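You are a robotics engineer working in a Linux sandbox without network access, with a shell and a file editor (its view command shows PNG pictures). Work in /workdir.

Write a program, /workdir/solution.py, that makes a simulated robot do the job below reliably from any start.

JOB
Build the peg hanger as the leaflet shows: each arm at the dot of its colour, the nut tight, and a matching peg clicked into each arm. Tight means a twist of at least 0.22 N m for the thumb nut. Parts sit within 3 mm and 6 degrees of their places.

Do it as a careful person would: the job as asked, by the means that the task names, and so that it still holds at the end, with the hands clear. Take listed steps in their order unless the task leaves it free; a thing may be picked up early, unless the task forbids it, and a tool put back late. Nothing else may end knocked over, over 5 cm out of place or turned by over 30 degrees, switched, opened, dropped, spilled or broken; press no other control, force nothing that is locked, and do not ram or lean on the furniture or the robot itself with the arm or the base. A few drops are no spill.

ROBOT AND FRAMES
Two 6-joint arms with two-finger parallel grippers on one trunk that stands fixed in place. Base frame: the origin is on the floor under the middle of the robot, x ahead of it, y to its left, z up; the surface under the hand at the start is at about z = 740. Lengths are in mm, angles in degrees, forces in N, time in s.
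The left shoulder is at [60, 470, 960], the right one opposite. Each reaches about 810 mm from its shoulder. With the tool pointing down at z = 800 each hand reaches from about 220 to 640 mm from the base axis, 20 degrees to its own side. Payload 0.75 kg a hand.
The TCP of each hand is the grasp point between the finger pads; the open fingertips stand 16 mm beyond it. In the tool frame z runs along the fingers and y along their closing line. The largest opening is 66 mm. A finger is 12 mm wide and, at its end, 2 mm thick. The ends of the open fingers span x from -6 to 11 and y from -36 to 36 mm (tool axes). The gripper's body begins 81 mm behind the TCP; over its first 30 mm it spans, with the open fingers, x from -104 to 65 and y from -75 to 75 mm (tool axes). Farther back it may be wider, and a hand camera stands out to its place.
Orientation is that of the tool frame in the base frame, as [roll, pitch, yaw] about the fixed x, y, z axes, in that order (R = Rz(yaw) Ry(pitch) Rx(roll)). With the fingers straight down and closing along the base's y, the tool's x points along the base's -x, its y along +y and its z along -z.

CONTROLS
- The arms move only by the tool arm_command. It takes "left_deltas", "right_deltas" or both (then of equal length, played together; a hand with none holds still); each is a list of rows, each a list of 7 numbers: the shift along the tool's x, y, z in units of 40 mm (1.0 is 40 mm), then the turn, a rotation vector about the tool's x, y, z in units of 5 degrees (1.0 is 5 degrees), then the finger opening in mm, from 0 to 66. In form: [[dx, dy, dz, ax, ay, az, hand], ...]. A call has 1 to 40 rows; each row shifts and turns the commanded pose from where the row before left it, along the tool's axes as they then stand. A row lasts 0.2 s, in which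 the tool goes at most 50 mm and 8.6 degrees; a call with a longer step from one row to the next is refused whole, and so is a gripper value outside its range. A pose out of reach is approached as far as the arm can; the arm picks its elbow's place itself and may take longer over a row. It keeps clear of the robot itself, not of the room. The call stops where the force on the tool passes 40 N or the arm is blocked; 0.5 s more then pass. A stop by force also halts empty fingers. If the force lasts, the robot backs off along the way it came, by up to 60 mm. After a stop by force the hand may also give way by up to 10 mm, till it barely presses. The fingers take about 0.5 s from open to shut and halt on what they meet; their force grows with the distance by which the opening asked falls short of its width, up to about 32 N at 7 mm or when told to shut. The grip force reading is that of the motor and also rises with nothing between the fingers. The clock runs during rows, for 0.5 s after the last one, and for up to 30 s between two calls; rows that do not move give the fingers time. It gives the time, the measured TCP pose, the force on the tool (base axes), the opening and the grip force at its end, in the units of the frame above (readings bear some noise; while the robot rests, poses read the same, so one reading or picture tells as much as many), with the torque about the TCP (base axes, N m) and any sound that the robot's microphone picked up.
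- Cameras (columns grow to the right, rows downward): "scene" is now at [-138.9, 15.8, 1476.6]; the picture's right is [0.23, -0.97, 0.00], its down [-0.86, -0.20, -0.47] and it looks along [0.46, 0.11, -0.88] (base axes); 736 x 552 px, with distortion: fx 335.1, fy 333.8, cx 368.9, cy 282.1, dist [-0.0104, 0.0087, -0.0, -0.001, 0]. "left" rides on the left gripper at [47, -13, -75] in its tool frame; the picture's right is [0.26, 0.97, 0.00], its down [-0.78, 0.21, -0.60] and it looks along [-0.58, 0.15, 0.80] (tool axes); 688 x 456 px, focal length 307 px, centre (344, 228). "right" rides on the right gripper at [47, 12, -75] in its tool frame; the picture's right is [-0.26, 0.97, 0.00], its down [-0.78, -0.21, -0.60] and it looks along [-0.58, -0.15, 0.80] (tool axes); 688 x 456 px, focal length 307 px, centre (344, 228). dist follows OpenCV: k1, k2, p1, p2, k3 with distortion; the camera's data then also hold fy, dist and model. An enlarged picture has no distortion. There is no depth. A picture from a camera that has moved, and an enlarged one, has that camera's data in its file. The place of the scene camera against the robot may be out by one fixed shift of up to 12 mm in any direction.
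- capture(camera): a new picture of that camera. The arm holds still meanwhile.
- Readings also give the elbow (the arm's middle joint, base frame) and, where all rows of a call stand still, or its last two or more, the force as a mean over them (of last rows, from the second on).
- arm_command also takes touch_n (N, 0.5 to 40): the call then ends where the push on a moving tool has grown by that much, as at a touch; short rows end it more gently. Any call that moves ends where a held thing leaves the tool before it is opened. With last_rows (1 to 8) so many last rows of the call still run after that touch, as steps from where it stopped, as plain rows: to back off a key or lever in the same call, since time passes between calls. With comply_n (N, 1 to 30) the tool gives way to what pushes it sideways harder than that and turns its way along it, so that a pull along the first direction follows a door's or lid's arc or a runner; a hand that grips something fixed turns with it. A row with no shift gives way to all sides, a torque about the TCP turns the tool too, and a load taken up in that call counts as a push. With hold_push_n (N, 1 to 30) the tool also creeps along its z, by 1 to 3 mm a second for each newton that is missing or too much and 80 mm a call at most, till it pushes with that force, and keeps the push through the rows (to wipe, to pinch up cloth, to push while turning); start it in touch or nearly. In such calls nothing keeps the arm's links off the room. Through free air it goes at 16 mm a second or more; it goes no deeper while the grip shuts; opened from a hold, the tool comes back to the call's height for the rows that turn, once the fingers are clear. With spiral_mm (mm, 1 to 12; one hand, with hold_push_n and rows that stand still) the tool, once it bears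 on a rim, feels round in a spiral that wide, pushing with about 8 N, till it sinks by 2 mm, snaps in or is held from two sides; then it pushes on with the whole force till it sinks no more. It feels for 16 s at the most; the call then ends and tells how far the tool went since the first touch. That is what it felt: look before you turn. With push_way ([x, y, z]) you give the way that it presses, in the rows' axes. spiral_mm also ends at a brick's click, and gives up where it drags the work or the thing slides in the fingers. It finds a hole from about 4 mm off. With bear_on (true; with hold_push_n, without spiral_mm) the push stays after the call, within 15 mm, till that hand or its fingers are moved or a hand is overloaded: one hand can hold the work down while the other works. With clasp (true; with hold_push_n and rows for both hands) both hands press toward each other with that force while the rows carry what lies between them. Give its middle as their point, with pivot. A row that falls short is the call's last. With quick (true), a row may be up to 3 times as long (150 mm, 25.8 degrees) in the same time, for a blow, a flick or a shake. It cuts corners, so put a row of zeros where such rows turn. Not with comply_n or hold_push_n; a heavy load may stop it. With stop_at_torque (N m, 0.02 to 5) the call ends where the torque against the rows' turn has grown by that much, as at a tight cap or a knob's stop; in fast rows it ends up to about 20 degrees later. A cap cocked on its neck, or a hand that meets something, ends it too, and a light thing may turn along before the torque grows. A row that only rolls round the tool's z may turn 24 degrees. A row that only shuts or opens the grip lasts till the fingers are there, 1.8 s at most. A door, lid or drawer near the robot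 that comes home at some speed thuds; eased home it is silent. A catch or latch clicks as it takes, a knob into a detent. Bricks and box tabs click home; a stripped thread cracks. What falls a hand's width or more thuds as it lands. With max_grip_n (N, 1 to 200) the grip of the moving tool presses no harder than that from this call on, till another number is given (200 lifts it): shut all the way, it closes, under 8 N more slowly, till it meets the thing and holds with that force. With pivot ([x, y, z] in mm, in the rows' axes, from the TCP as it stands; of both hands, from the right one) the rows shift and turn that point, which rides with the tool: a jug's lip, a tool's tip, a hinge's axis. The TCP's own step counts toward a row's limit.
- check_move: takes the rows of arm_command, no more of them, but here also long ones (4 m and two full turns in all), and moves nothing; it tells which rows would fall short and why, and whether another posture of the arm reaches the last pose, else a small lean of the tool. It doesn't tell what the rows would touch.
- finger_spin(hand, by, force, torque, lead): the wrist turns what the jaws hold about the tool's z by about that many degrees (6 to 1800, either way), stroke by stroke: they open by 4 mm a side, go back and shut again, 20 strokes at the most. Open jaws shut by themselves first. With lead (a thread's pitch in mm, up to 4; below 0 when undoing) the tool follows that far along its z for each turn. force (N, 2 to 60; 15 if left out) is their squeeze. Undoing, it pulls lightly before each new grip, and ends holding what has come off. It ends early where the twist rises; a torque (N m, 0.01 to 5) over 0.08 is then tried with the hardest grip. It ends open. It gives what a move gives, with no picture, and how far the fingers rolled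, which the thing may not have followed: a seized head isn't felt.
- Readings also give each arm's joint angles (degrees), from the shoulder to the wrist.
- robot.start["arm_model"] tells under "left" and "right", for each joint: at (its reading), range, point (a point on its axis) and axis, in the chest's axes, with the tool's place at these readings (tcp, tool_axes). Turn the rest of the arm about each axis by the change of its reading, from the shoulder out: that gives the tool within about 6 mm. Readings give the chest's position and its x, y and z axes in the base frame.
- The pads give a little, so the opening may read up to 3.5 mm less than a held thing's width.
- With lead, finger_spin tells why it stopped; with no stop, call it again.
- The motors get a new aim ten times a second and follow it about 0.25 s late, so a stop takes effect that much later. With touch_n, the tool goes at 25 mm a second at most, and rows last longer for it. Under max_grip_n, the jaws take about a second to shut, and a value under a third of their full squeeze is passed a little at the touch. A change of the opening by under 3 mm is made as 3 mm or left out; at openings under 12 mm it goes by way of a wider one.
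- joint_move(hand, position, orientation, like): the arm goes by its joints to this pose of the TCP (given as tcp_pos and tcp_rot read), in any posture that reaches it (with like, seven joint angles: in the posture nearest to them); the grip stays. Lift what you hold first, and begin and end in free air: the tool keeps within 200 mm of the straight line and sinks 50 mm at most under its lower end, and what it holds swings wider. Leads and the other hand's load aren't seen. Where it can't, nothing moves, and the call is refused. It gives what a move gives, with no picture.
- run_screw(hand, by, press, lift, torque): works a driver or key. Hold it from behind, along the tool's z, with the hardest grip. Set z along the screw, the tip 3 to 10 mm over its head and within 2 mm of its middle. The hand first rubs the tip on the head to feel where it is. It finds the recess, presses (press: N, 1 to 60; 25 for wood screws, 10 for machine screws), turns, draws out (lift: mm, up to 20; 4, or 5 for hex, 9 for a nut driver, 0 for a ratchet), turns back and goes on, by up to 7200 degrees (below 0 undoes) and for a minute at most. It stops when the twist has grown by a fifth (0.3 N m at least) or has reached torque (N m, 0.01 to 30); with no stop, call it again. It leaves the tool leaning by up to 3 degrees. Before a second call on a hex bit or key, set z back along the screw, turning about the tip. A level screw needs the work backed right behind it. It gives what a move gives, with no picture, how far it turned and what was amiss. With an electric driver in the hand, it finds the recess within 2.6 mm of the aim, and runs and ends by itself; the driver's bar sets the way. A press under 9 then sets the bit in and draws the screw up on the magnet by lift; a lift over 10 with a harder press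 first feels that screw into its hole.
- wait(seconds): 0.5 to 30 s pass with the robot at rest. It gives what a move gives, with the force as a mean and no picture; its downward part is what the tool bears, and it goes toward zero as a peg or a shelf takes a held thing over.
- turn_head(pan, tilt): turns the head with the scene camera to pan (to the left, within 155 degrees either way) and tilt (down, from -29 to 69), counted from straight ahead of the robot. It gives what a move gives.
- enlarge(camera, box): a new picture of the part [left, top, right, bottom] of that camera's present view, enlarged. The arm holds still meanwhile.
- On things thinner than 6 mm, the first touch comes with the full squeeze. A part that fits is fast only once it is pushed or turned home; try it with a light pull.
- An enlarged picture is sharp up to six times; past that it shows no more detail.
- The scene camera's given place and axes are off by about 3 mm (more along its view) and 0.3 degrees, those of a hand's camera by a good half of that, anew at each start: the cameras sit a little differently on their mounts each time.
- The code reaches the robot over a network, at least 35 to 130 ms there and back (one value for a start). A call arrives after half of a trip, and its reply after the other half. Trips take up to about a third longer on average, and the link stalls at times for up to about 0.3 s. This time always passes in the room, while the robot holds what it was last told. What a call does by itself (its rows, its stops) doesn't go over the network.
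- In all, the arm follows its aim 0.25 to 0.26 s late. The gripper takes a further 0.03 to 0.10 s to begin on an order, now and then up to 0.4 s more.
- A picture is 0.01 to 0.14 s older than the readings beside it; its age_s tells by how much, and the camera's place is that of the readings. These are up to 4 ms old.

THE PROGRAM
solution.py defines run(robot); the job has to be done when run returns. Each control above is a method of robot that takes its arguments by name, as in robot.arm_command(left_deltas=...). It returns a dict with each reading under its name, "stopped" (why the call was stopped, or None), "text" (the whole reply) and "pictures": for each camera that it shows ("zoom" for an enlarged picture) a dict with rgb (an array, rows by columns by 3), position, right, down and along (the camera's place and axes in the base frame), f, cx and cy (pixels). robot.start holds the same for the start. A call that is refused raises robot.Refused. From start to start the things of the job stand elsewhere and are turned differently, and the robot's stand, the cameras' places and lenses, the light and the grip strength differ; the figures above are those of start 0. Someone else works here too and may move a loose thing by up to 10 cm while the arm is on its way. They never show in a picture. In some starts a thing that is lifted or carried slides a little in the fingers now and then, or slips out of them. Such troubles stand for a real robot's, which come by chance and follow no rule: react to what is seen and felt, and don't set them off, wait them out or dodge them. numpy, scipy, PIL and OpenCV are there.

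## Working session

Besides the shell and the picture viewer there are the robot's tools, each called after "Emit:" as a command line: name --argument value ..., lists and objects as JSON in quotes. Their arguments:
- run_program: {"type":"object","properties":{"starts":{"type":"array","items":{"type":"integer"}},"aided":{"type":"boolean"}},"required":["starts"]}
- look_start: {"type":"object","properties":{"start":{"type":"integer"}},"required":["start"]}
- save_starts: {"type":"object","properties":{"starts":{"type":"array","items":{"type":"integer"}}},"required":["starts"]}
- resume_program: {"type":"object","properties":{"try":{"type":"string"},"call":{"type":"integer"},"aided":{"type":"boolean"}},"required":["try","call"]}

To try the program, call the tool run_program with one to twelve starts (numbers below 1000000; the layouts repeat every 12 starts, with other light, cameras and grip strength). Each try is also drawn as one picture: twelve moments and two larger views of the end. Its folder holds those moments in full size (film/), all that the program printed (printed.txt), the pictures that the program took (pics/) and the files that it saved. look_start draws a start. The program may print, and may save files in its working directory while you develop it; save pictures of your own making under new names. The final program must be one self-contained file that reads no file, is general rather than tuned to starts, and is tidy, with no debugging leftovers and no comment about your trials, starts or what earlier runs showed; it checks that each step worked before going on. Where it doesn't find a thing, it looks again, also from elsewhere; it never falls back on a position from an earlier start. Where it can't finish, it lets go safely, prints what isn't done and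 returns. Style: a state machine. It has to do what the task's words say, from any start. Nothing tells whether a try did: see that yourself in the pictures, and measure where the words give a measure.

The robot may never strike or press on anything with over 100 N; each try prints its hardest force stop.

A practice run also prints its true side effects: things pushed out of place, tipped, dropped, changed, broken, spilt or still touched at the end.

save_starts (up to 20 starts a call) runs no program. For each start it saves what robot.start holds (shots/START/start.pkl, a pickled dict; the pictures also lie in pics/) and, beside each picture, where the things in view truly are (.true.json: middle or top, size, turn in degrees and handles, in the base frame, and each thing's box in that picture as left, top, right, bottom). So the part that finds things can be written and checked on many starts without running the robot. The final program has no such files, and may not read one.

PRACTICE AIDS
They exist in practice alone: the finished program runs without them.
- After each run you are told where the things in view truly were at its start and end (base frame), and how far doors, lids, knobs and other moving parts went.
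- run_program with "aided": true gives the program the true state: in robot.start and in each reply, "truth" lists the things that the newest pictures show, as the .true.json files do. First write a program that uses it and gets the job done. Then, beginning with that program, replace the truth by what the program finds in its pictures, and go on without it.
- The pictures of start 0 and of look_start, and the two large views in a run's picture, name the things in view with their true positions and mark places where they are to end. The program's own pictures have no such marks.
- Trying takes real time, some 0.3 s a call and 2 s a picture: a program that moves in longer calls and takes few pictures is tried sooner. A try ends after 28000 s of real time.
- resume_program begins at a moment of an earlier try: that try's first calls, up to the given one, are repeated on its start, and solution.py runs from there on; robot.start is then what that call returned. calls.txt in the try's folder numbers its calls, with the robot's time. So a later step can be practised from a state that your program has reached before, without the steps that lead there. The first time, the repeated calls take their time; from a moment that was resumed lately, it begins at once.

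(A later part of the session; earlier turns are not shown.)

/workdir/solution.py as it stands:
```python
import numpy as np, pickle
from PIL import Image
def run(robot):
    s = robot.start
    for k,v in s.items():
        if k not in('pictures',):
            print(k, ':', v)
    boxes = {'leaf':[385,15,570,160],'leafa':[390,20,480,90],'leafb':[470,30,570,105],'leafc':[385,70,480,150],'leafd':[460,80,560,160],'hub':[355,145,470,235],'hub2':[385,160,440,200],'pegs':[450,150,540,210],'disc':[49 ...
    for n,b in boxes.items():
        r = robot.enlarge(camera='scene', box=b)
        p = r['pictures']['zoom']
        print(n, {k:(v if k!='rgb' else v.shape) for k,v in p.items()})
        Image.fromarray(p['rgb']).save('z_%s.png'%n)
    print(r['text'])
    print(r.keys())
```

View /workdir/m_scene.png

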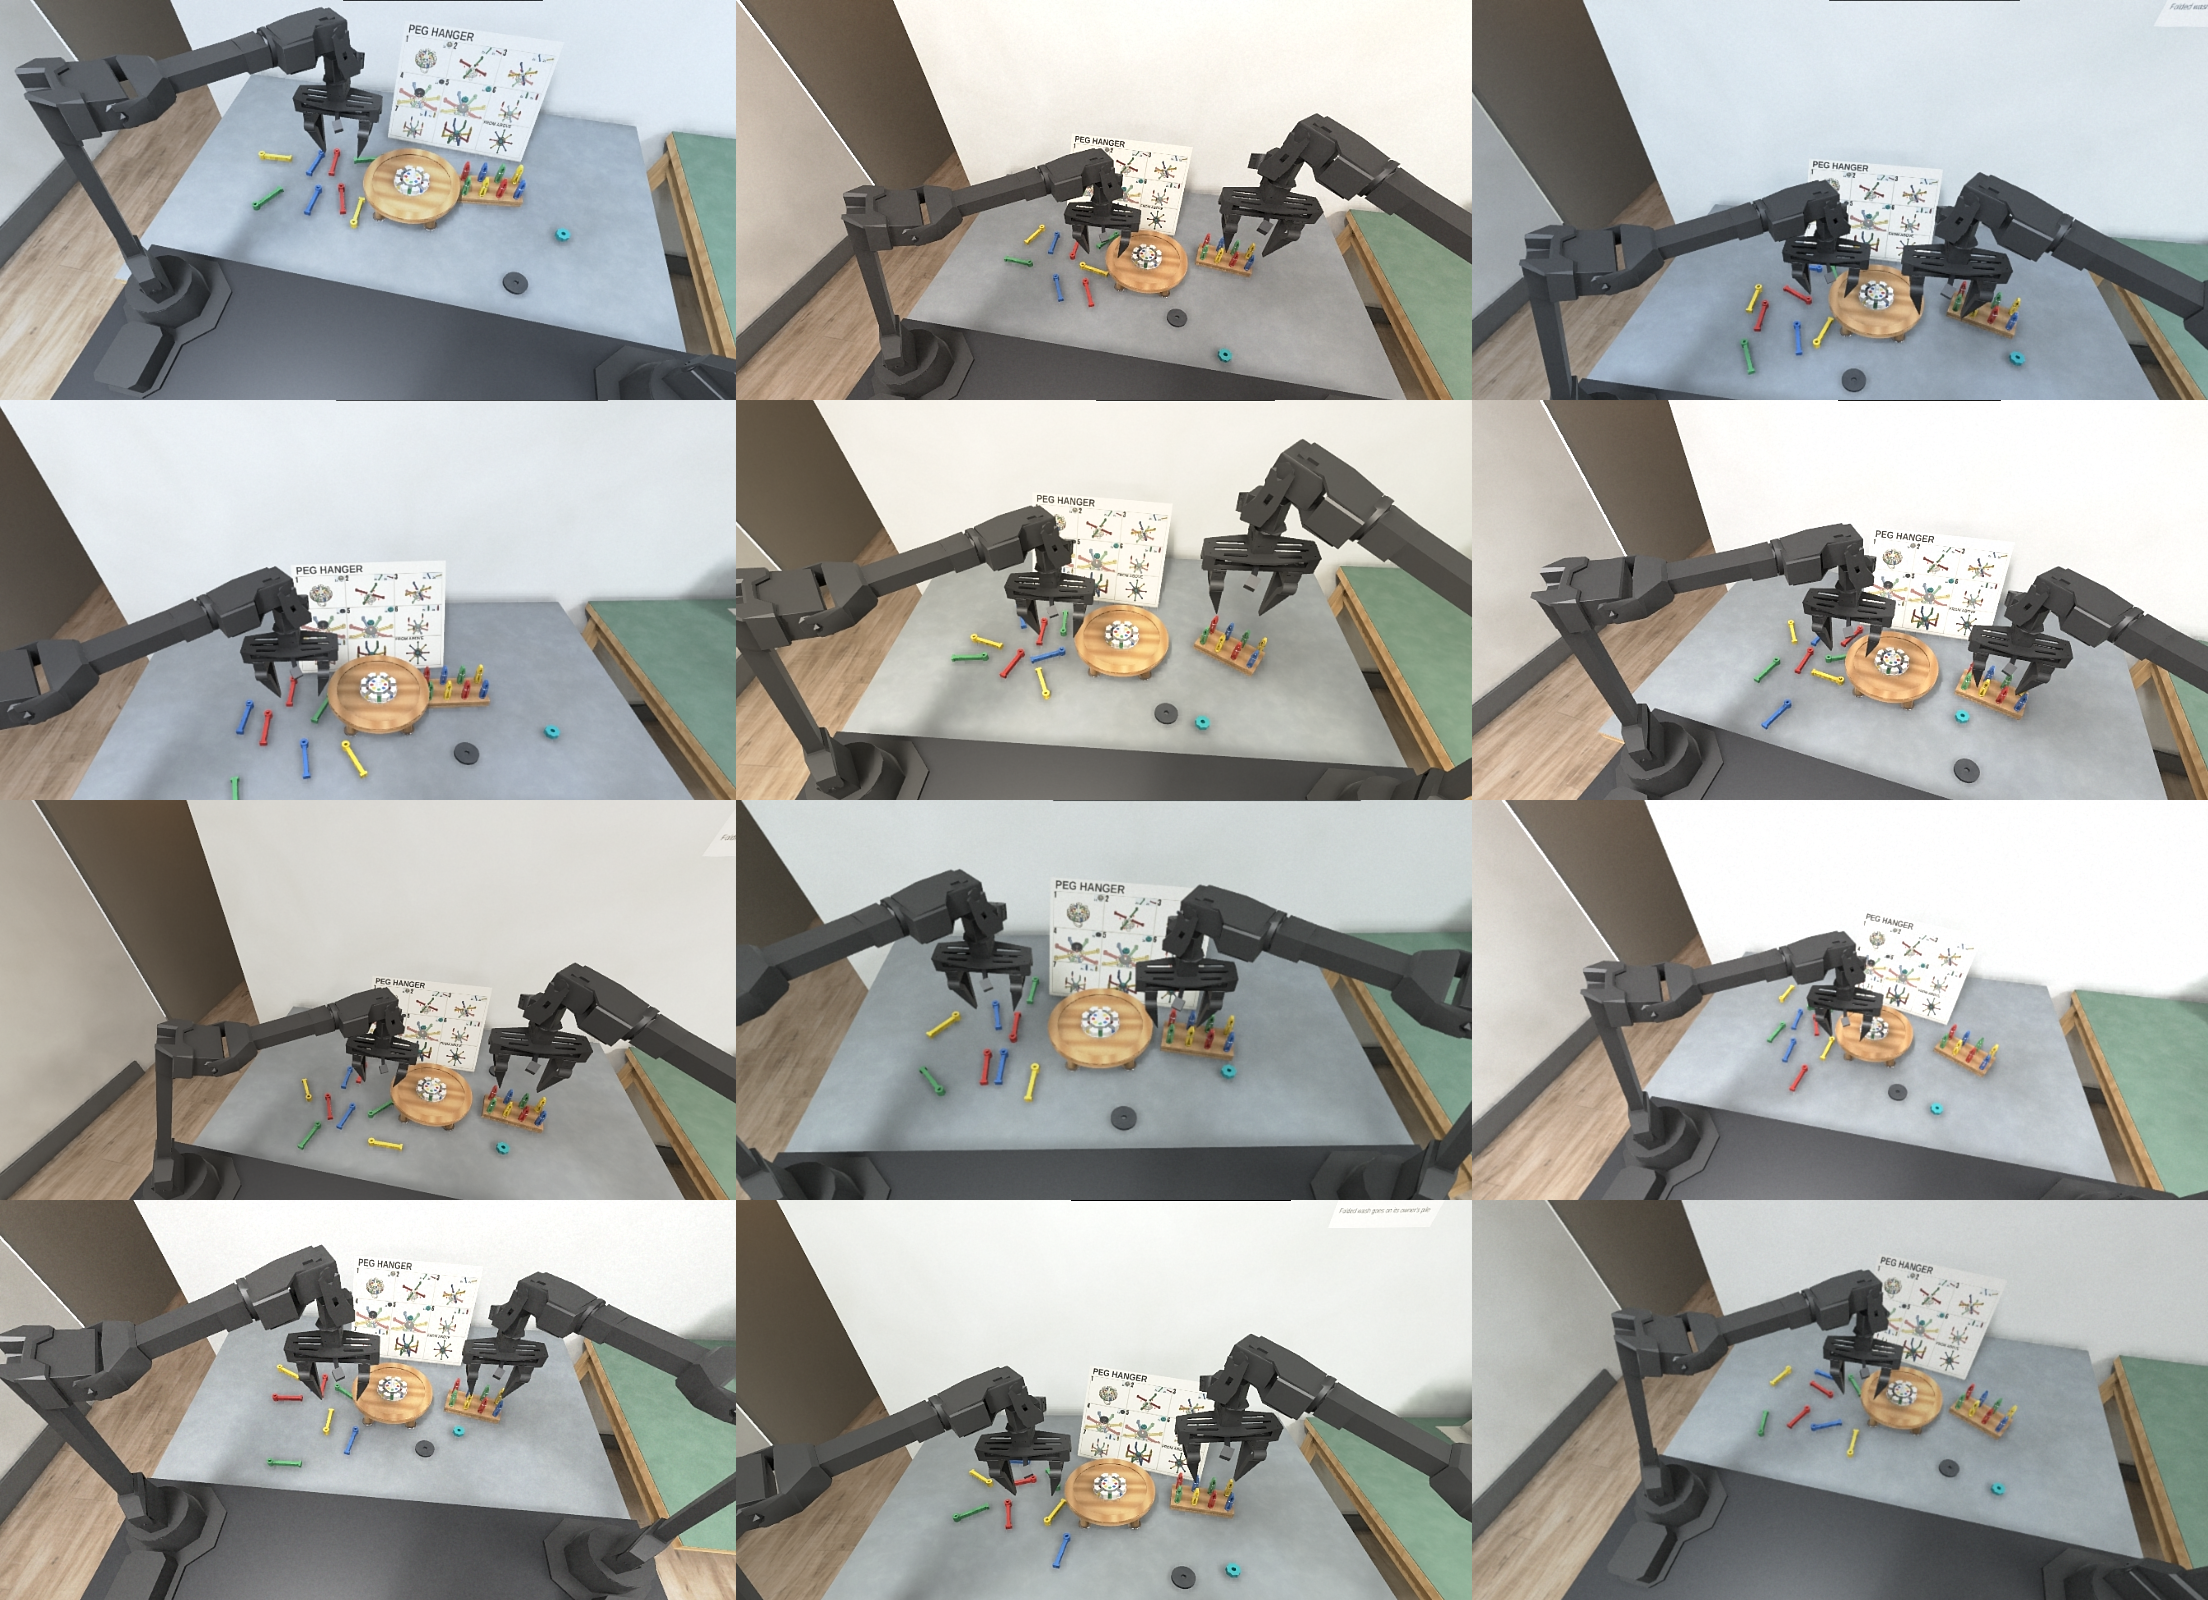

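```bash
cd /workdir; python3 -c "
import json,pickle,numpy as np
for i in range(12):
    s=pickle.load(open(f'shots/{i}/start.pkl','rb'))
    print('---',i,s['left_tcp_pos'],s['right_tcp_pos'],s['head pan, tilt'],s['chest position'], s['pictures']['scene']['position'],s['pictures']['scene']['f'],s['pictures']['left']['f'],s['pictures']['right']['f'], s['pictures']['left']['rgb'].shape)
    seen={}
    for c in ['scene','left','right']:
        for t in json.load(open(f'shots/{i}/pics/000_{c}.true.json'))['things']:
            seen[(t['name'],tuple(t['centre']))]=t
    names={}
    for (n,c),t in seen.items(): names.setdefault(n,[]).append((int(c[0]),int(c[1]),int(c[2]),int(t['yaw'])))
    for n,v in names.items(): print('  ',n,v, [t['size'] for (nn,c),t in seen.items() if nn==n][0])
"
```

```text
--- 0 [374.6, 185.6, 1024.3] [323.4, -721.8, 1058.9] [13.1, 62.0] [0.1, -0.1, 960.0] [-138.9   15.8 1476.6] 335.1 306.9 306.9 (456, 688, 3)
   hanger arm [(618, 296, 749, 5), (444, 181, 749, 179), (438, 443, 749, 150), (603, 351, 749, -8), (482, 236, 749, 18), (600, 480, 749, 94), (655, 192, 749, -72), (460, 314, 749, -4)] [101.0, 19.0, 18.0]
   clamping disc [(316, -251, 744, -135)] [59.0, 59.0, 9.0]
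   swivel peg [(579, -193, 785, -82), (641, -233, 785, -82), (566, -98, 785, -82), (628, -138, 785, -82), (622, -90, 785, -82), (573, -145, 785, -82), (635, -186, 785, -82)] [16.0, 16.0, 69.0]
--- 1 [338.2, 104.9, 1023.5] [308.4, -174.3, 1109.2] [10.2, 51.7] [0.2, 0.1, 960.1] [-125.4   14.7 1490.4] 293.4 306.9 306.9 (456, 688, 3)
   hanger arm [(588, 250, 749, 180), (500, 166, 749, 76), (493, 426, 749, -95), (600, 332, 749, 1), (405, 165, 749, 24), (629, 414, 749, -21), (648, 144, 749, -37), (407, 263, 749, 26)] [101.0, 19.0, 18.0]
   clamping disc [(362, -113, 744, 29)] [59.0, 59.0, 9.0]
   swivel peg [(590, -282, 785, -99), (638, -338, 785, -99), (605, -187, 785, -99), (653, -244, 785, -99), (660, -196, 785, -99), (597, -235, 785, -99), (645, -291, 785, -99)] [16.0, 16.0, 69.0]
--- 2 [339.2, 102.8, 1023.8] [272.0, -101.4, 1077.7] [8.0, 45.0] [0.0, 0.0, 960.1] [-118.1   12.6 1500.6] 341.3 306.9 306.9 (456, 688, 3)
   hanger arm [(558, 230, 749, -117), (433, 131, 749, 164), (331, 308, 749, 30), (683, 229, 749, -95), (465, 313, 749, 3), (524, 353, 749, 0), (647, 130, 749, -161), (405, 195, 749, 16)] [101.0, 19.0, 18.0]
   clamping disc [(304, 34, 744, 112)] [59.0, 59.0, 9.0]
   swivel peg [(523, -317, 785, -109), (561, -380, 785, -109), (554, -226, 785, -109), (592, -289, 785, -109), (607, -244, 785, -109), (539, -271, 785, -109), (576, -335, 785, -109)] [16.0, 16.0, 69.0]
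--- 3 [338.5, 104.4, 1024.0] [288.2, -754.0, 1047.9] [-1.7, 45.8] [-0.0, -0.2, 960.0] [-118.    -2.7 1499.3] 369.7 306.9 306.9 (456, 688, 3)
   hanger arm [(583, 184, 749, -2), (361, 14, 749, 28), (269, 269, 749, -166), (495, 293, 749, -5), (459, 234, 749, 1), (742, 320, 749, -141), (522, 95, 749, -24), (366, 127, 749, 8)] [101.0, 19.0, 18.0]
   clamping disc [(371, -255, 744, 102)] [59.0, 59.0, 9.0]
   swivel peg [(536, -281, 785, -89), (593, -328, 785, -89), (534, -185, 785, -89), (591, -232, 785, -89), (590, -184, 785, -89), (535, -233, 785, -89), (592, -280, 785, -89)] [16.0, 16.0, 69.0]
--- 4 [332.7, 121.8, 1024.6] [301.9, -185.3, 1128.6] [4.0, 54.3] [-0.1, 0.1, 960.1] [-127.4    5.6 1486.7] 337.1 306.9 306.9 (456, 688, 3)
   hanger arm [(589, 242, 749, 0), (398, 206, 749, -156), (474, 429, 749, -83), (653, 320, 749, 21), (460, 302, 749, -21), (535, 398, 749, 73), (631, 179, 749, -176), (496, 207, 749, -65)] [101.0, 19.0, 18.0]
   clamping disc [(326, -124, 744, 106)] [59.0, 59.0, 9.0]
   swivel peg [(514, -318, 785, -123), (535, -388, 785, -123), (565, -237, 785, -123), (587, -308, 785, -123), (613, -267, 785, -123), (539, -277, 785, -123), (561, -348, 785, -123)] [16.0, 16.0, 69.0]
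--- 5 [312.6, 167.2, 1055.2] [334.8, -115.6, 1023.5] [18.1, 49.7] [0.0, 0.0, 960.0] [-126.2   26.4 1493.3] 333.4 306.9 306.9 (456, 688, 3)
   hanger arm [(660, 255, 749, -21), (471, 271, 749, -96), (440, 451, 749, -15), (635, 353, 749, -11), (510, 361, 749, -4), (618, 448, 749, 31), (560, 258, 749, 121), (304, 355, 749, -19)] [101.0, 19.0, 18.0]
   clamping disc [(300, -142, 744, 105)] [59.0, 59.0, 9.0]
   swivel peg [(524, -203, 785, -101), (569, -261, 785, -101), (543, -108, 785, -101), (588, -167, 785, -101), (598, -120, 785, -101), (533, -155, 785, -101), (579, -214, 785, -101)] [16.0, 16.0, 69.0]
--- 6 [342.3, 89.0, 1023.4] [301.7, -185.7, 1105.9] [12.2, 46.1] [-0.1, 0.1, 960.2] [-120.2   18.7 1498.9] 290.7 306.9 306.9 (456, 688, 3)
   hanger arm [(623, 200, 749, -2), (337, 63, 749, 91), (323, 292, 749, -16), (586, 246, 749, 0), (443, 270, 749, 22), (498, 368, 749, -149), (469, 100, 749, 139), (416, 202, 749, -14)] [101.0, 19.0, 18.0]
   clamping disc [(738, -294, 744, -58)] [59.0, 59.0, 9.0]
   swivel peg [(508, -340, 785, -99), (556, -395, 785, -99), (522, -245, 785, -99), (570, -301, 785, -99), (578, -253, 785, -99), (515, -292, 785, -99), (563, -348, 785, -99)] [16.0, 16.0, 69.0]
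--- 7 [374.8, 186.9, 1024.1] [327.4, -134.7, 1024.4] [-0.7, 54.9] [0.0, 0.1, 960.0] [-1.279e+02 -1.000e+00  1.486e+03] 376.9 306.9 306.9 (456, 688, 3)
   hanger arm [(578, 228, 749, 180), (394, 164, 749, -5), (401, 406, 749, -138), (623, 284, 749, 13), (442, 283, 749, 3), (587, 420, 749, -40), (723, 195, 749, -5), (443, 245, 749, -1)] [101.0, 19.0, 18.0]
   clamping disc [(295, -51, 744, 170)] [59.0, 59.0, 9.0]
   swivel peg [(489, -268, 785, -101), (535, -327, 785, -101), (508, -174, 785, -101), (554, -232, 785, -101), (563, -185, 785, -101), (499, -221, 785, -101), (544, -279, 785, -101)] [16.0, 16.0, 69.0]
--- 8 [336.6, 110.9, 1024.2] [321.7, -721.6, 1010.3] [11.8, 54.6] [0.2, -0.2, 959.9] [-129.2   16.2 1486.4] 284.0 306.9 306.9 (456, 688, 3)
   hanger arm [(623, 267, 749, 18), (517, 198, 749, -8), (558, 397, 749, -14), (639, 344, 749, 0), (376, 259, 749, -11), (779, 431, 749, 169), (717, 276, 749, 93), (484, 325, 749, -2)] [101.0, 19.0, 18.0]
   clamping disc [(386, -56, 744, 113)] [59.0, 59.0, 9.0]
   swivel peg [(547, -271, 785, -119), (573, -340, 785, -119), (593, -186, 785, -119), (619, -256, 785, -119), (642, -213, 785, -119), (570, -229, 785, -119), (596, -298, 785, -119)] [16.0, 16.0, 69.0]
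--- 9 [269.8, 106.4, 1082.9] [366.5, -202.0, 1024.9] [5.4, 60.7] [0.0, -0.1, 960.0] [-135.5    6.7 1478.3] 288.7 306.9 306.9 (456, 688, 3)
   hanger arm [(639, 242, 749, 0), (480, 196, 749, 178), (307, 302, 749, 92), (666, 281, 749, 6), (570, 354, 749, 95), (694, 378, 749, 62), (613, 157, 749, 55), (410, 113, 749, -11)] [101.0, 19.0, 18.0]
   clamping disc [(403, -116, 744, 172)] [59.0, 59.0, 9.0]
   swivel peg [(561, -294, 785, -103), (605, -353, 785, -103), (582, -201, 785, -103), (626, -260, 785, -103), (636, -213, 785, -103), (571, -248, 785, -103), (616, -307, 785, -103)] [16.0, 16.0, 69.0]
--- 10 [324.2, 142.9, 1064.2] [309.3, -172.8, 1113.8] [0.7, 43.8] [0.1, -0.1, 959.9] [-1.1600e+02  1.1000e+00  1.5025e+03] 339.7 306.9 306.9 (456, 688, 3)
   hanger arm [(662, 282, 749, -71), (538, 157, 749, 154), (533, 402, 749, 122), (765, 321, 749, 86), (528, 292, 749, 13), (679, 412, 749, -127), (676, 182, 749, -154), (404, 124, 749, -13)] [101.0, 19.0, 18.0]
   clamping disc [(329, -182, 744, -34)] [59.0, 59.0, 9.0]
   swivel peg [(553, -293, 785, -101), (598, -351, 785, -101), (571, -199, 785, -101), (617, -257, 785, -101), (626, -210, 785, -101), (562, -246, 785, -101), (608, -304, 785, -101)] [16.0, 16.0, 69.0]
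--- 11 [341.5, 93.3, 1023.4] [312.3, -731.5, 1012.9] [13.8, 60.8] [-0.1, -0.0, 960.0] [-137.6   17.  1478.1] 287.4 306.9 306.9 (456, 688, 3)
   hanger arm [(602, 273, 749, -118), (399, 116, 749, -179), (409, 417, 749, -169), (674, 272, 749, -105), (461, 311, 749, -23), (632, 434, 749, -22), (649, 163, 749, 36), (449, 216, 749, 118)] [101.0, 19.0, 18.0]
   clamping disc [(379, -182, 744, 129)] [59.0, 59.0, 9.0]
   swivel peg [(570, -276, 785, -118), (597, -344, 785, -118), (615, -191, 785, -118), (642, -259, 785, -118), (665, -217, 785, -118), (593, -233, 785, -118), (620, -302, 785, -118)] [16.0, 16.0, 69.0]
```

```bash
cd /workdir; cat runs/002_start0/calls.txt; python3 -c "
import pickle
for i in [0,1,2,3,7]:
    s=pickle.load(open(f'shots/{i}/start.pkl','rb'))
    for c in ['scene','left','right']:
        print(i,c,{k:v for k,v in s['pictures'][c].items() if k!='rgb'})
    print(s['arm_model']['left']['point'][:3])
"
```

```text
1 0.1 s enlarge
2 0.5 s enlarge
3 0.9 s enlarge
4 1.3 s enlarge
5 1.6 s enlarge
6 2.0 s enlarge
7 2.5 s enlarge
8 2.9 s enlarge
9 3.3 s enlarge
10 3.8 s enlarge
0 scene {'position': array([-138.9,   15.8, 1476.6]), 'right': array([ 0.226 , -0.9741,  0.    ]), 'down': array([-0.8603, -0.1996, -0.4691]), 'along': array([ 0.457 ,  0.106 , -0.8831]), 'f': 335.1, 'cx': 368.9, 'cy': 282.1, 'fy': 333.8, 'dist': array([-0.0104,  0.0087, -0.    , -0.001 ,  0.    ]), 'model': 'radial', 'age_s': 0.027}
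0 left {'position': array([ 328.6,  172.6, 1100. ]), 'right': array([-0.254 ,  0.9671,  0.0101]), 'down': array([0.7813, 0.199 , 0.5915]), 'along': array([ 0.5702,  0.1581, -0.8062]), 'f': 306.9, 'cx': 344.0, 'cy': 228.0, 'age_s': 0.033}
0 right {'position': array([ 277.5, -711.3, 1136.5]), 'right': array([0.258 , 0.966 , 0.0178]), 'down': array([ 0.7905, -0.2217,  0.5709]), 'along': array([ 0.5554, -0.1333, -0.8208]), 'f': 306.9, 'cx': 344.0, 'cy': 228.0, 'age_s': 0.027}
[[60.0, 470.0, -48.0], [60.0, 470.0, 0.0], [60.0, 470.0, 0.0]]
1 scene {'position': array([-125.4,   14.7, 1490.4]), 'right': array([ 0.1765, -0.9843,  0.    ]), 'down': array([-0.7725, -0.1385, -0.6197]), 'along': array([ 0.61  ,  0.1094, -0.7848]), 'f': 293.4, 'cx': 368.9, 'cy': 282.1, 'fy': 292.3, 'dist': array([-0.0104,  0.0087, -0.    , -0.001 ,  0.    ]), 'model': 'radial', 'age_s': 0.105}
1 left {'position': array([ 291.3,   92.2, 1099.2]), 'right': array([-0.2536,  0.9672,  0.0132]), 'down': array([0.7809, 0.1967, 0.593 ]), 'along': array([ 0.5709,  0.1606, -0.8051]), 'f': 306.9, 'cx': 344.0, 'cy': 228.0, 'age_s': 0.128}
1 right {'position': array([ 261.9, -161.6, 1185.1]), 'right': array([ 0.2552,  0.9668, -0.0075]), 'down': array([ 0.7778, -0.2007,  0.5956]), 'along': array([ 0.5744, -0.1577, -0.8032]), 'f': 306.9, 'cx': 344.0, 'cy': 228.0, 'age_s': 0.109}
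[[60.0, 470.0, -48.0], [60.0, 470.0, 0.0], [60.0, 470.0, 0.0]]
2 scene {'position': array([-118.1,   12.6, 1500.6]), 'right': array([ 0.1388, -0.9903,  0.    ]), 'down': array([-0.7003, -0.0982, -0.7071]), 'along': array([ 0.7002,  0.0982, -0.7072]), 'f': 341.3, 'cx': 368.9, 'cy': 282.1, 'fy': 340.1, 'dist': array([-0.0104,  0.0087, -0.    , -0.001 ,  0.    ]), 'model': 'radial', 'age_s': 0.042}
2 left {'position': array([ 292. ,   89.6, 1099.4]), 'right': array([-0.2532,  0.9674,  0.0135]), 'down': array([0.7812, 0.1962, 0.5927]), 'along': array([ 0.5707,  0.1606, -0.8053]), 'f': 306.9, 'cx': 344.0, 'cy': 228.0, 'age_s': 0.055}
2 right {'position': array([ 226. ,  -88.8, 1153.8]), 'right': array([ 0.2562,  0.9666, -0.0082]), 'down': array([ 0.7792, -0.2016,  0.5934]), 'along': array([ 0.5719, -0.1584, -0.8048]), 'f': 306.9, 'cx': 344.0, 'cy': 228.0, 'age_s': 0.05}
[[60.0, 470.0, -48.0], [60.0, 470.0, 0.0], [60.0, 470.0, 0.0]]
3 scene {'position': array([-118. ,   -2.7, 1499.3]), 'right': array([-0.0305, -0.9995,  0.    ]), 'down': array([-0.7168,  0.0219, -0.697 ]), 'along': array([ 0.6966, -0.0213, -0.7171]), 'f': 369.7, 'cx': 368.9, 'cy': 282.1, 'fy': 368.3, 'dist': array([-0.0104,  0.0087, -0.    , -0.001 ,  0.    ]), 'model': 'radial', 'age_s': 0.039}
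3 left {'position': array([ 291.9,   92.2, 1099.8]), 'right': array([-0.2524,  0.9676,  0.0113]), 'down': array([0.781 , 0.1968, 0.5926]), 'along': array([ 0.5711,  0.1584, -0.8053]), 'f': 306.9, 'cx': 344.0, 'cy': 228.0, 'age_s': 0.04}
3 right {'position': array([ 242.4, -744.5, 1125.8]), 'right': array([0.259 , 0.9657, 0.0225]), 'down': array([ 0.789 , -0.225 ,  0.5718]), 'along': array([ 0.5571, -0.1303, -0.8201]), 'f': 306.9, 'cx': 344.0, 'cy': 228.0, 'age_s': 0.031}
[[60.0, 470.0, -48.1], [60.0, 470.0, 0.0], [60.0, 470.0, 0.0]]
7 scene {'position': array([-1.279e+02, -1.000e+00,  1.486e+03]), 'right': array([-0.0131, -0.9999,  0.    ]), 'down': array([-0.818 ,  0.0107, -0.5751]), 'along': array([ 0.5751, -0.0075, -0.8181]), 'f': 376.9, 'cx': 368.9, 'cy': 282.1, 'fy': 375.5, 'dist': array([-0.0104,  0.0087, -0.    , -0.001 ,  0.    ]), 'model': 'radial', 'age_s': 0.094}
7 left {'position': array([ 328.7,  174.1, 1099.9]), 'right': array([-0.2581,  0.966 ,  0.0109]), 'down': array([0.7814, 0.202 , 0.5905]), 'along': array([ 0.5682,  0.161 , -0.807 ]), 'f': 306.9, 'cx': 344.0, 'cy': 228.0, 'age_s': 0.106}
7 right {'position': array([ 280.4, -122.2, 1100.7]), 'right': array([ 0.2511,  0.9679, -0.0104]), 'down': array([ 0.7823, -0.1966,  0.5912]), 'along': array([ 0.5702, -0.1566, -0.8065]), 'f': 306.9, 'cx': 344.0, 'cy': 228.0, 'age_s': 0.085}
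[[60.0, 470.0, -48.0], [60.0, 470.0, 0.0], [60.0, 470.0, 0.0]]
```

```bash
mkdir -p /workdir/dev && cd /workdir/dev && cat > base0.py <<'EOF'
import numpy as np, cv2, pickle, time
from scipy.spatial.transform import Rotation as Rot
def rpy(a): return Rot.from_euler('xyz', a, degrees=True).as_matrix()
def rv(v): return Rot.from_rotvec(np.radians(v)).as_matrix()
def logr(R): return np.degrees(Rot.from_matrix(R).as_rotvec())
def pose(R, p):
    T = np.eye(4); T[:3,:3] = R; T[:3,3] = p; return T
def inv(T): return pose(T[:3,:3].T, -T[:3,:3].T @ T[:3,3])
def Rz(a): return rv([0,0,a])
def Ry(a): return rv([0,a,0])
def Rx(a): return rv([a,0,0])
DOWN = np.diag([-1.,1,-1])
def tool(yaw, tilt=0, spin=0):
    # tool leaning so that the fingers point towards azimuth yaw
    return Rz(yaw) @ Ry(-tilt) @ DOWN @ Rz(spin)
SH = {'left': np.array([60,470,960.]), 'right': np.array([60,-470,960.])}
def fk(side, q):
    s = -1 if side=='left' else 1
    R = Rz(s*q[0])
    e = SH[side] + R @ Ry(q[1]) @ np.array([60,0,300.])
    R = R @ Ry(q[1]+q[3])
    w = e + R @ np.array([0,0,300.])
    R = R @ Rz(s*q[4]) @ Ry(q[5]) @ Rz(s*q[6])
    return pose(R, w + R @ np.array([0,0,199.7]))
LOG = []
class Hand:
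    def __init__(s, robot, side):
        s.r, s.side = robot, side
        s.take(robot.start); s.cmd = s.T.copy(); s.grip = robot.start[side+'_grip_width']
    def take(s, rep):
        s.rep = rep
        s.T = pose(rpy(rep[s.side+'_tcp_rot']), rep[s.side+'_tcp_pos'])
        s.q = np.array(rep[s.side+'_joint angles'])
    def rows(s, goal, step=30, turn=7, n=None):
        d = np.linalg.norm(goal[:3,3]-s.cmd[:3,3]); w = logr(s.cmd[:3,:3].T @ goal[:3,:3])
        n = n or max(1, int(np.ceil(max(d/step, np.linalg.norm(w)/turn))))
        R = s.cmd[:3,:3]; dp = (goal[:3,3]-s.cmd[:3,3])/n; out=[]
        for i in range(n):
            out.append([*(R.T @ dp/40), *(w/n/5), s.grip]); R = R @ rv(w/n)
        return [[float(x) for x in r] for r in out]
    def go(s, goal, step=30, turn=7, n=None, still=0, tag='', **kw):
        rows = s.rows(goal, step, turn, n) + [[0,0,0,0,0,0,float(s.grip)]]*still
        for i in range(0, len(rows), 40):
            rep = s.r.arm_command(**{s.side+'_deltas': rows[i:i+40]}, **kw)
        s.cmd = goal.copy(); s.take(rep)
        LOG.append(dict(kind='move', side=s.side, tag=tag, cmd=s.cmd.copy(), T=s.T.copy(), q=s.q.copy(), rep={k:v for k,v in rep.items() if k!='pictures'}))
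        print(tag, s.side, 't', rep['time_s'], 'cmd', s.cmd[:3,3].round(1), 'err', (s.T[:3,3]-s.cmd[:3,3]).round(1), 'rot', logr(s.T[:3,:3] @ s.cmd[:3,:3].T).round(1), 'F', rep[s.side+'_ft_force'], 'w', rep[s.side+'_grip_width'], rep['stopped'], list(rep['pictures']) if 'pictures' in rep else None)
        return rep
def shot(robot, cam, name, box=None, hand=None):
    rep = robot.capture(camera=cam) if box is None else robot.enlarge(camera=cam, box=[float(b) for b in box])
    p = rep['pictures'][cam if box is None else 'zoom']
    LOG.append(dict(kind='pic', name=name, cam=cam, box=box, pic={k:v for k,v in p.items() if k!='rgb'}, T=None if hand is None else hand.T.copy(), q=None if hand is None else hand.q.copy(), truth=rep.get('truth')))
    cv2.imwrite(name+'.png', p['rgb'][:,:,::-1])
    return p
def proj(p, X):
    d = np.asarray(X, float) - p['position']
    z = d @ p['along']
    return np.stack([p['cx'] + p['f']*(d @ p['right'])/z, p['cy'] + p.get('fy',p['f'])*(d @ p['down'])/z], -1)
def back(p, u, v, z):
    d = p['along'] + p['right']*(u-p['cx'])/p['f'] + p['down']*(v-p['cy'])/p.get('fy',p['f'])
    return p['position'] + d*(z-p['position'][2])/d[2]
def dump(): pickle.dump(LOG, open('log.pkl','wb'))
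EOF
python3 -c "
from base0 import *
import json
for i in range(12):
    s=pickle.load(open(f'../shots/{i}/start.pkl','rb'))
    for side in SH:
        T=fk(side,s[side+'_joint angles']); print(i,side,(T[:3,3]-s[side+'_tcp_pos']).round(1), logr(T[:3,:3].T@rpy(s[side+'_tcp_rot'])).round(2))
px=[(412,179),(1147-736,257),(1876-1472,292),(379,686-400),(1123-736,633-400),(1893-1472,659-400),(431,1087-800),(1100-736,1018-800),(1873-1472,1026-800),(393,1386-1200),(1110-736,1484-1200),(1902-1472,1390-1200)]
for i in range(12):
    s=pickle.load(open(f'../shots/{i}/start.pkl','rb'))
    for z in [840]:
        X=back(s['pictures']['scene'],*px[i],z)
        print(i,X.round(),[np.hypot(*(X-SH[k])[:2]).round() for k in SH])
"
```

```text
0 left [ 0.2 -0.  -0.5] [ 0.14 -0.09  0.  ]
0 right [ 0.5 -0.4  0.4] [-0.02  0.05  0.12]
1 left [ 0.2 -0.3 -0.6] [ 0.04 -0.09 -0.1 ]
1 right [ 0.4  0.3 -0. ] [ 0.05 -0.05 -0.02]
2 left [-0.1 -0.5 -0.2] [ 0.04 -0.08  0.  ]
2 right [-0.   0.7  0.1] [ 0.12 -0.04  0.01]
3 left [-0.2 -0.3 -0.1] [-0.  -0.  -0.1]
3 right [ 0.3 -0.7  0.3] [-0.03  0.01  0.02]
4 left [-0.  -0.3  0.1] [0.03 0.01 0.  ]
4 right [0.2 0.2 0.1] [0.01 0.04 0.02]
5 left [ 0.2 -0.7  0.5] [-0.04  0.02  0.  ]
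5 right [ 0.3  0.2 -0.1] [-0.03  0.01 -0.  ]
6 left [ 0.3 -0.2 -0.1] [ 0.   0.  -0.1]
6 right [ 0.2  0.5 -0.3] [ 0.03 -0.03  0.02]
7 left [ 0.1 -0.4 -0.6] [ 0.04 -0.09 -0.1 ]
7 right [ 0.   0.3 -0. ] [-0.08 -0.02  0.09]
8 left [ 0.3 -0.4 -0.3] [-0.05 -0.03  0.  ]
8 right [ 0.1 -0.4 -0.2] [ 0.05 -0.1  -0.05]
9 left [ 0.2 -0.1  0.1] [-0.01 -0.1   0.  ]
9 right [ 0.1  0.4 -0.3] [-0.06 -0.03  0.1 ]
10 left [-0.1 -0.2 -0.1] [ 0.04 -0.04 -0.1 ]
10 right [0.2 0.1 0.2] [ 0.02 -0.02 -0.  ]
11 left [ 0.5 -0.3 -0.3] [ 0.04 -0.08 -0.1 ]
11 right [ 0.2 -0.   0.5] [0.01 0.04 0.12]
0 [509.  52. 840.] [np.float64(614.0), np.float64(689.0)]
1 [498.  -3. 840.] [np.float64(645.0), np.float64(641.0)]
2 [512.   7. 840.] [np.float64(647.0), np.float64(657.0)]
3 [508. -47. 840.] [np.float64(684.0), np.float64(617.0)]
4 [498.   1. 840.] [np.float64(642.0), np.float64(643.0)]
5 [522.  89. 840.] [np.float64(600.0), np.float64(725.0)]
6 [520. -40. 840.] [np.float64(687.0), np.float64(630.0)]
7 [514.   2. 840.] [np.float64(652.0), np.float64(655.0)]
8 [562.  53. 840.] [np.float64(653.0), np.float64(726.0)]
9 [573.  -3. 840.] [np.float64(697.0), np.float64(694.0)]
10 [568.  -5. 840.] [np.float64(695.0), np.float64(688.0)]
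11 [572.  -4. 840.] [np.float64(698.0), np.float64(692.0)]
```

```bash
cd /workdir/dev && cat > e1.py <<'EOF'
def zoom_at(robot, cam, name, X, half, hand=None, full=True):
    p = shot(robot, cam, name+'_f', hand=hand)
    return p
def run(robot):
    L, R = Hand(robot,'left'), Hand(robot,'right')
    try:
        hub = np.array([509,52,840.])
        shot(robot,'scene','grip0',[270,0,410,160])
        az = np.degrees(np.arctan2(hub[1]-470, hub[0]-60))
        rep = L.go(pose(tool(az,20,0), hub+[-30,30,90]), still=3, tag='a'); print(rep['text'])
        shot(robot,'left','a_f',hand=L); shot(robot,'scene','a_s',[300,60,460,210])
        L.go(pose(tool(az,25,90), hub+[0,0,70]), still=3, tag='b')
        shot(robot,'left','b_f',hand=L); shot(robot,'scene','b_s',[320,60,480,210])
        L.go(pose(tool(az,35,160), hub+[0,0,70]), still=3, tag='c')
        shot(robot,'left','c_f',hand=L); shot(robot,'scene','c_s',[320,60,480,210])
        L.go(pose(tool(az,35,160), hub+[0,0,150]), still=3, tag='d')
        shot(robot,'left','d_f',hand=L)
        L.go(pose(tool(az,25,0), hub+[-30,30,120]), still=3, tag='e')
        L.go(pose(tool(az,25,-90), hub+[0,0,70]), still=3, tag='f')
        shot(robot,'left','f_f',hand=L); shot(robot,'scene','f_s',[320,60,480,210])
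        # small steps
        base = L.cmd.copy()
        for ax in range(3):
            for d in [1,2,3,4,5,4,3,2,1,0]:
                g = base.copy(); g[ax,3]+=d
                L.go(g, still=1, tag='step%d_%d'%(ax,d))
        for i in range(3):
            rep = robot.wait(seconds=1); print(rep['left_tcp_pos'], rep['left_tcp_rot'])
        L.grip=10
        L.go(L.cmd, still=5, tag='grip10'); shot(robot,'left','g_f',hand=L)
        L.grip=0
        L.go(L.cmd, still=5, tag='grip0'); shot(robot,'left','h_f',hand=L)
        print(robot.check_move(left_deltas=[[0,0,5,0,0,0,0]])['text'])
    finally:
        dump()
EOF
cat base0.py e1.py > ../solution.py
```

```text
(no output)
```

Emit:
run_program --starts '[0]'

```text
start 0: the program ran to its end; ended at 63 s after 54 calls; force stops 0; side effects: none; picture: runs/003_start0/film.png
truly, at the start (base frame, mm): hanger arm middle [618.0, 296.0, 749.0], turned 5.0 degrees; hanger arm middle [444.0, 181.0, 749.0], turned 179.0 degrees; hanger arm middle [438.0, 443.0, 749.0], turned 150.0 degrees; hanger arm middle [603.0, 351.0, 749.0], turned -8.0 degrees; hanger arm middle [482.0, 236.0, 749.0], turned 18.0 degrees; hanger arm middle [600.0, 480.0, 749.0], turned 94.0 degrees; hanger arm middle [655.0, 192.0, 749.0], turned -72.0 degrees; hanger arm middle [460.0, 314.0, 749.0], turned -4.0 degrees; clamping disc middle [316.0, -251.0, 744.0], turned -135.0 degrees; swivel peg middle [579.0, -193.0, 785.0], turned -82.0 degrees; swivel peg middle [641.0, -233.0, 785.0], turned -82.0 degrees; swivel peg middle [566.0, -98.0, 785.0], turned -82.0 degrees; swivel peg middle [628.0, -138.0, 785.0], turned -82.0 degrees; swivel peg middle [622.0, -90.0, 785.0], turned -82.0 degrees; swivel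 peg middle [573.0, -145.0, 785.0], turned -82.0 degrees; swivel peg middle [635.0, -186.0, 785.0], turned -82.0 degrees
truly, at the end (base frame, mm): hanger arm middle [618.0, 296.0, 749.0], turned 5.0 degrees; hanger arm middle [444.0, 181.0, 749.0], turned 179.0 degrees; hanger arm middle [438.0, 443.0, 749.0], turned 150.0 degrees; hanger arm middle [603.0, 351.0, 749.0], turned -8.0 degrees; hanger arm middle [482.0, 236.0, 749.0], turned 18.0 degrees; hanger arm middle [600.0, 480.0, 749.0], turned 94.0 degrees; hanger arm middle [655.0, 192.0, 749.0], turned -72.0 degrees; hanger arm middle [460.0, 314.0, 749.0], turned -4.0 degrees; clamping disc middle [316.0, -251.0, 744.0], turned -135.0 degrees; swivel peg middle [579.0, -193.0, 785.0], turned -82.0 degrees; swivel peg middle [641.0, -233.0, 785.0], turned -82.0 degrees; swivel peg middle [566.0, -98.0, 785.0], turned -82.0 degrees; swivel peg middle [628.0, -138.0, 785.0], turned -82.0 degrees; swivel peg middle [622.0, -90.0, 785.0], turned -82.0 degrees; swivel peg middle [573.0, -145.0, 785.0], turned -82.0 degrees; swivel peg middle [635.0, -186.0, 785.0], turned -82.0 degrees
 left t 38.0 cmd [509.  57. 910.] err [ -0.6   0.  -10.7] rot [ 1.1  0.9 -0. ] F [8.9, -8.6, 0.9] w 66.0 None []
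step1_4 left t 39.1 cmd [509.  56. 910.] err [ -0.6   1.1 -10.7] rot [ 1.1  0.9 -0. ] F [3.8, -2.6, -1.3] w 66.0 None []
step1_3 left t 40.1 cmd [509.  55. 910.] err [ -0.6   2.1 -10.5] rot [ 1.1  0.9 -0. ] F [1.9, -0.6, -1.5] w 66.0 None []
step1_2 left t 41.2 cmd [509.  54. 910.] err [ -0.5   2.9 -10.2] rot [ 1.   0.8 -0. ] F [-3.6, 5.1, -2.6] w 66.0 None []
step1_1 left t 42.2 cmd [509.  53. 910.] err [-0.8  1.8 -8.4] rot [ 0.8  0.7 -0. ] F [-6.9, 6.8, -2.4] w 66.0 None []
step1_0 left t 43.4 cmd [509.  52. 910.] err [-0.3  2.1 -7.1] rot [ 0.7  0.6 -0. ] F [-5.7, 7.2, -2.8] w 66.0 None []
step2_1 left t 44.4 cmd [509.  52. 911.] err [-0.4  2.1 -7.9] rot [ 0.7  0.6 -0. ] F [-6.8, 7.0, -2.5] w 66.0 None []
step2_2 left t 45.4 cmd [509.  52. 912.] err [ 0.4  1.4 -6.1] rot [ 0.6  0.5 -0. ] F [-5.4, 5.6, -2.1] w 66.0 None []
step2_3 left t 46.4 cmd [509.  52. 913.] err [ 0.   1.3 -7. ] rot [ 0.7  0.6 -0. ] F [-6.4, 6.6, -2.5] w 66.0 None []
step2_4 left t 47.4 cmd [509.  52. 914.] err [-0.2  1.2 -7. ] rot [ 0.7  0.6 -0. ] F [-6.9, 7.3, -3.6] w 66.0 None []
step2_5 left t 48.5 cmd [509.  52. 915.] err [-0.1  1.  -7.1] rot [ 0.7  0.6 -0. ] F [-7.6, 7.9, -2.4] w 66.0 None []
step2_4 left t 49.5 cmd [509.  52. 914.] err [ 0.   0.9 -5.8] rot [ 0.7  0.6 -0. ] F [-6.2, 5.6, -2.0] w 66.0 None []
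step2_3 left t 50.5 cmd [509.  52. 913.] err [ 0.1  0.7 -4.6] rot [ 0.7  0.6 -0. ] F [-4.6, 3.3, -1.1] w 66.0 None []
step2_2 left t 51.5 cmd [509.  52. 912.] err [ 0.2  0.8 -3.3] rot [ 0.6  0.5 -0. ] F [-3.1, 3.5, 0.3] w 66.0 None []
step2_1 left t 52.5 cmd [509.  52. 911.] err [ 0.7  0.3 -2.1] rot [ 0.5  0.4 -0. ] F [-1.0, -0.1, 1.8] w 66.0 None []
step2_0 left t 53.5 cmd [509.  52. 910.] err [ 1.  -0.2 -1.3] rot [ 0.4  0.3 -0. ] F [4.5, -4.6, 2.2] w 66.0 None []
[510.0, 52.0, 908.3] [-155.5, 0.1, -133.0]
[509.9, 52.3, 908.2] [-155.6, 0.1, -133.0]
[509.9, 52.4, 908.0] [-155.6, 0.1, -133.0]
grip10 left t 60.4 cmd [509.  52. 910.] err [ 0.9  0.2 -3.7] rot [ 0.4  0.3 -0. ] F [5.6, -5.2, 3.1] w 10.5 None []
grip0 left t 62.5 cmd [509.  52. 910.] err [ 0.9  0.2 -3.8] rot [ 0.4  0.3 -0. ] F [-0.2, -0.3, 0.6] w 0.0 None []
left hand would fall short: row 1 (row 1: joint 2 at its end (1 is at the shoulder); short by 40.0 mm and 0.0 degrees; no clear posture reaches the last pose from here; it does with the tool turned by [-20.0, -22.0, 0.0] degrees about the base axes)
```

```bash
cd /workdir; cut -c1-170 runs/003_start0/printed.txt | head -60; cat > dev/mont.py <<'EOF'
import sys
from PIL import Image, ImageDraw
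# usage: mont.py out cols scale files...
out, cols, sc = sys.argv[1], int(sys.argv[2]), float(sys.argv[3])
ims=[(f,Image.open(f).convert('RGB')) for f in sys.argv[4:]]
w=int(max(i.size[0] for _,i in ims)*sc); h=int(max(i.size[1] for _,i in ims)*sc)
rows=(len(ims)+cols-1)//cols
W=Image.new('RGB',(w*cols,h*rows)); d=ImageDraw.Draw(W)
for k,(f,i) in enumerate(ims):
    W.paste(i.resize((int(i.size[0]*sc),int(i.size[1]*sc)),Image.LANCZOS),((k%cols)*w,(k//cols)*h)); d.text(((k%cols)*w+3,(k//cols)*h+3),f.split('/')[-1],fill=(255,0,255))
W.save(out)
EOF
cd runs/003_start0; python3 ../../dev/mont.py /workdir/m1.png 3 0.8 a_f.png b_f.png c_f.png d_f.png f_f.png h_f.png;  python3 ../../dev/mont.py /workdir/m2.png 2 0.9 a_s.png b_s.png c_s.png f_s.png
```

```text
a left t 2.7 cmd [479.  82. 930.] err [-1.4  0.8  0.8] rot [0.1 0.1 0.3] F [-9.3, 7.9, -1.8] w 66.0 None []
time_s: 2.7
left_tcp_pos: [477.6, 82.8, 930.8]
left_tcp_rot: [-180.0, 19.9, 137.3]
left_ft_force: [-9.3, 7.9, -1.8]
left_mean force: [-8.61, 7.61, -0.9]
left_moment: [0.16, 0.09, 0.01]
left_grip_width: 66.0
left_finger_force: 0.1
left_joint angles: [42.8, 31.7, 0.0, 70.8, -0.1, 57.6, 0.1]
left_elbow: [213.1, 327.9, 1184.0]
right_tcp_pos: [323.1, -721.9, 1058.7]
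right_tcp_rot: [178.6, -1.6, 179.9]
right_ft_force: [1.9, -2.0, -0.2]
right_mean force: [1.03, -1.04, 1.38]
right_moment: [0.12, 0.03, 0.0]
right_grip_width: 66.0
right_finger_force: 0.1
right_joint angles: [-43.7, 2.3, 0.0, 87.5, -0.1, 92.3, -43.7]
right_elbow: [111.8, -519.0, 1257.1]
left joints allow a turn about the tool's z of: [170.0, -170.0]
chest position: [0.1, -0.1, 960.0]
chest axes: [[1.0, 0.0, 0.0], [0.0, 1.0, 0.0], [0.0, 0.0, 1.0]]
head pan, tilt: [13.1, 62.0]
b left t 6.8 cmd [509.  52. 910.] err [-1.9  1.5  1.8] rot [ 0.1 -0.1 -0.2] F [-6.1, 4.6, 1.1] w 66.0 None []
c left t 10.5 cmd [509.  52. 910.] err [ -1.5  -0.4 -16.9] rot [1.3 1.2 0. ] F [10.1, -10.2, -0.7] w 66.0 None []
d left t 12.7 cmd [509.  52. 990.] err [ -1.1   0.2 -20.8] rot [ 1.4  1.3 -0. ] F [-2.0, 0.7, -5.5] w 66.0 None []
e left t 18.7 cmd [479.  82. 960.] err [  0.2  -1.  -14.3] rot [ 1.3  1.1 -0.2] F [9.8, -10.0, 0.5] w 66.0 None []
f left t 22.5 cmd [509.  52. 910.] err [-0.3  1.8  1.9] rot [ 0.4 -0.1 -0. ] F [-9.8, 8.4, -1.8] w 66.0 None []
step0_1 left t 23.8 cmd [510.  52. 910.] err [-0.5  0.9  2. ] rot [ 0.2 -0.1 -0. ] F [-10.6, 9.5, -1.1] w 66.0 None []
step0_2 left t 24.8 cmd [511.  52. 910.] err [-1.   0.2  2.1] rot [ 0.2 -0.1 -0. ] F [-11.7, 10.4, -1.0] w 66.0 None []
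step0_3 left t 25.8 cmd [512.  52. 910.] err [-0.9 -0.2  1.9] rot [ 0.2 -0.1 -0. ] F [-8.5, 7.2, -1.6] w 66.0 None []
step0_4 left t 26.9 cmd [513.  52. 910.] err [-0.6  0.3  1.8] rot [ 0.2 -0.1 -0. ] F [-12.5, 10.0, -2.0] w 66.0 None []
step0_5 left t 27.9 cmd [514.  52. 910.] err [-1.4  0.3  2. ] rot [ 0.2 -0.1 -0. ] F [-10.4, 10.7, -2.1] w 66.0 None []
step0_4 left t 28.9 cmd [513.  52. 910.] err [-0.3  0.2  2.1] rot [ 0.2 -0.1 -0. ] F [-9.6, 7.8, -1.8] w 66.0 None []
step0_3 left t 29.9 cmd [512.  52. 910.] err [0.8 0.2 2.1] rot [ 0.2 -0.1 -0. ] F [-6.7, 5.8, -0.2] w 66.0 None []
step0_2 left t 30.9 cmd [511.  52. 910.] err [1.9 0.1 2.1] rot [ 0.2 -0.1 -0. ] F [-3.7, 3.8, -0.6] w 66.0 None []
step0_1 left t 31.9 cmd [510.  52. 910.] err [2.8 0.1 1.9] rot [ 0.2 -0.1 -0. ] F [0.9, -0.7, 2.3] w 66.0 None []
step0_0 left t 33.0 cmd [509.  52. 910.] err [ 2.8 -0.2  1.1] rot [ 0.2  0.1 -0. ] F [5.2, -3.9, 2.2] w 66.0 None []
step1_1 left t 34.0 cmd [509.  53. 910.] err [ 1.8 -0.4 -1.5] rot [ 0.4  0.3 -0. ] F [6.4, -5.9, 2.6] w 66.0 None []
step1_2 left t 35.0 cmd [509.  54. 910.] err [ 0.9 -0.5 -3.8] rot [ 0.6  0.5 -0. ] F [7.2, -6.3, 2.1] w 66.0 None []
step1_3 left t 36.0 cmd [509.  55. 910.] err [ 0.2 -1.  -5.6] rot [ 0.7  0.6 -0. ] F [6.8, -7.4, 1.5] w 66.0 None []
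step1_4 left t 37.0 cmd [509.  56. 910.] err [-0.1 -0.6 -7.9] rot [ 0.9  0.7 -0. ] F [7.6, -6.9, 1.1] w 66.0 None []
step1_5 left t 38.0 cmd [509.  57. 910.] err [ -0.6   0.  -10.7] rot [ 1.1  0.9 -0. ] F [8.9, -8.6, 0.9] w 66.0 None []
step1_4 left t 39.1 cmd [509.  56. 910.] err [ -0.6   1.1 -10.7] rot [ 1.1  0.9 -0. ] F [3.8, -2.6, -1.3] w 66.0 None []
step1_3 left t 40.1 cmd [509.  55. 910.] err [ -0.6   2.1 -10.5] rot [ 1.1  0.9 -0. ] F [1.9, -0.6, -1.5] w 66.0 None []
step1_2 left t 41.2 cmd [509.  54. 910.] err [ -0.5   2.9 -10.2] rot [ 1.   0.8 -0. ] F [-3.6, 5.1, -2.6] w 66.0 None []
step1_1 left t 42.2 cmd [509.  53. 910.] err [-0.8  1.8 -8.4] rot [ 0.8  0.7 -0. ] F [-6.9, 6.8, -2.4] w 66.0 None []
step1_0 left t 43.4 cmd [509.  52. 910.] err [-0.3  2.1 -7.1] rot [ 0.7  0.6 -0. ] F [-5.7, 7.2, -2.8] w 66.0 None []
step2_1 left t 44.4 cmd [509.  52. 911.] err [-0.4  2.1 -7.9] rot [ 0.7  0.6 -0. ] F [-6.8, 7.0, -2.5] w 66.0 None []
step2_2 left t 45.4 cmd [509.  52. 912.] err [ 0.4  1.4 -6.1] rot [ 0.6  0.5 -0. ] F [-5.4, 5.6, -2.1] w 66.0 None []
step2_3 left t 46.4 cmd [509.  52. 913.] err [ 0.   1.3 -7. ] rot [ 0.7  0.6 -0. ] F [-6.4, 6.6, -2.5] w 66.0 None []
step2_4 left t 47.4 cmd [509.  52. 914.] err [-0.2  1.2 -7. ] rot [ 0.7  0.6 -0. ] F [-6.9, 7.3, -3.6] w 66.0 None []
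step2_5 left t 48.5 cmd [509.  52. 915.] err [-0.1  1.  -7.1] rot [ 0.7  0.6 -0. ] F [-7.6, 7.9, -2.4] w 66.0 None []
step2_4 left t 49.5 cmd [509.  52. 914.] err [ 0.   0.9 -5.8] rot [ 0.7  0.6 -0. ] F [-6.2, 5.6, -2.0] w 66.0 None []
step2_3 left t 50.5 cmd [509.  52. 913.] err [ 0.1  0.7 -4.6] rot [ 0.7  0.6 -0. ] F [-4.6, 3.3, -1.1] w 66.0 None []
step2_2 left t 51.5 cmd [509.  52. 912.] err [ 0.2  0.8 -3.3] rot [ 0.6  0.5 -0. ] F [-3.1, 3.5, 0.3] w 66.0 None []
step2_1 left t 52.5 cmd [509.  52. 911.] err [ 0.7  0.3 -2.1] rot [ 0.5  0.4 -0. ] F [-1.0, -0.1, 1.8] w 66.0 None []
step2_0 left t 53.5 cmd [509.  52. 910.] err [ 1.  -0.2 -1.3] rot [ 0.4  0.3 -0. ] F [4.5, -4.6, 2.2] w 66.0 None []
[510.0, 52.0, 908.3] [-155.5, 0.1, -133.0]
```

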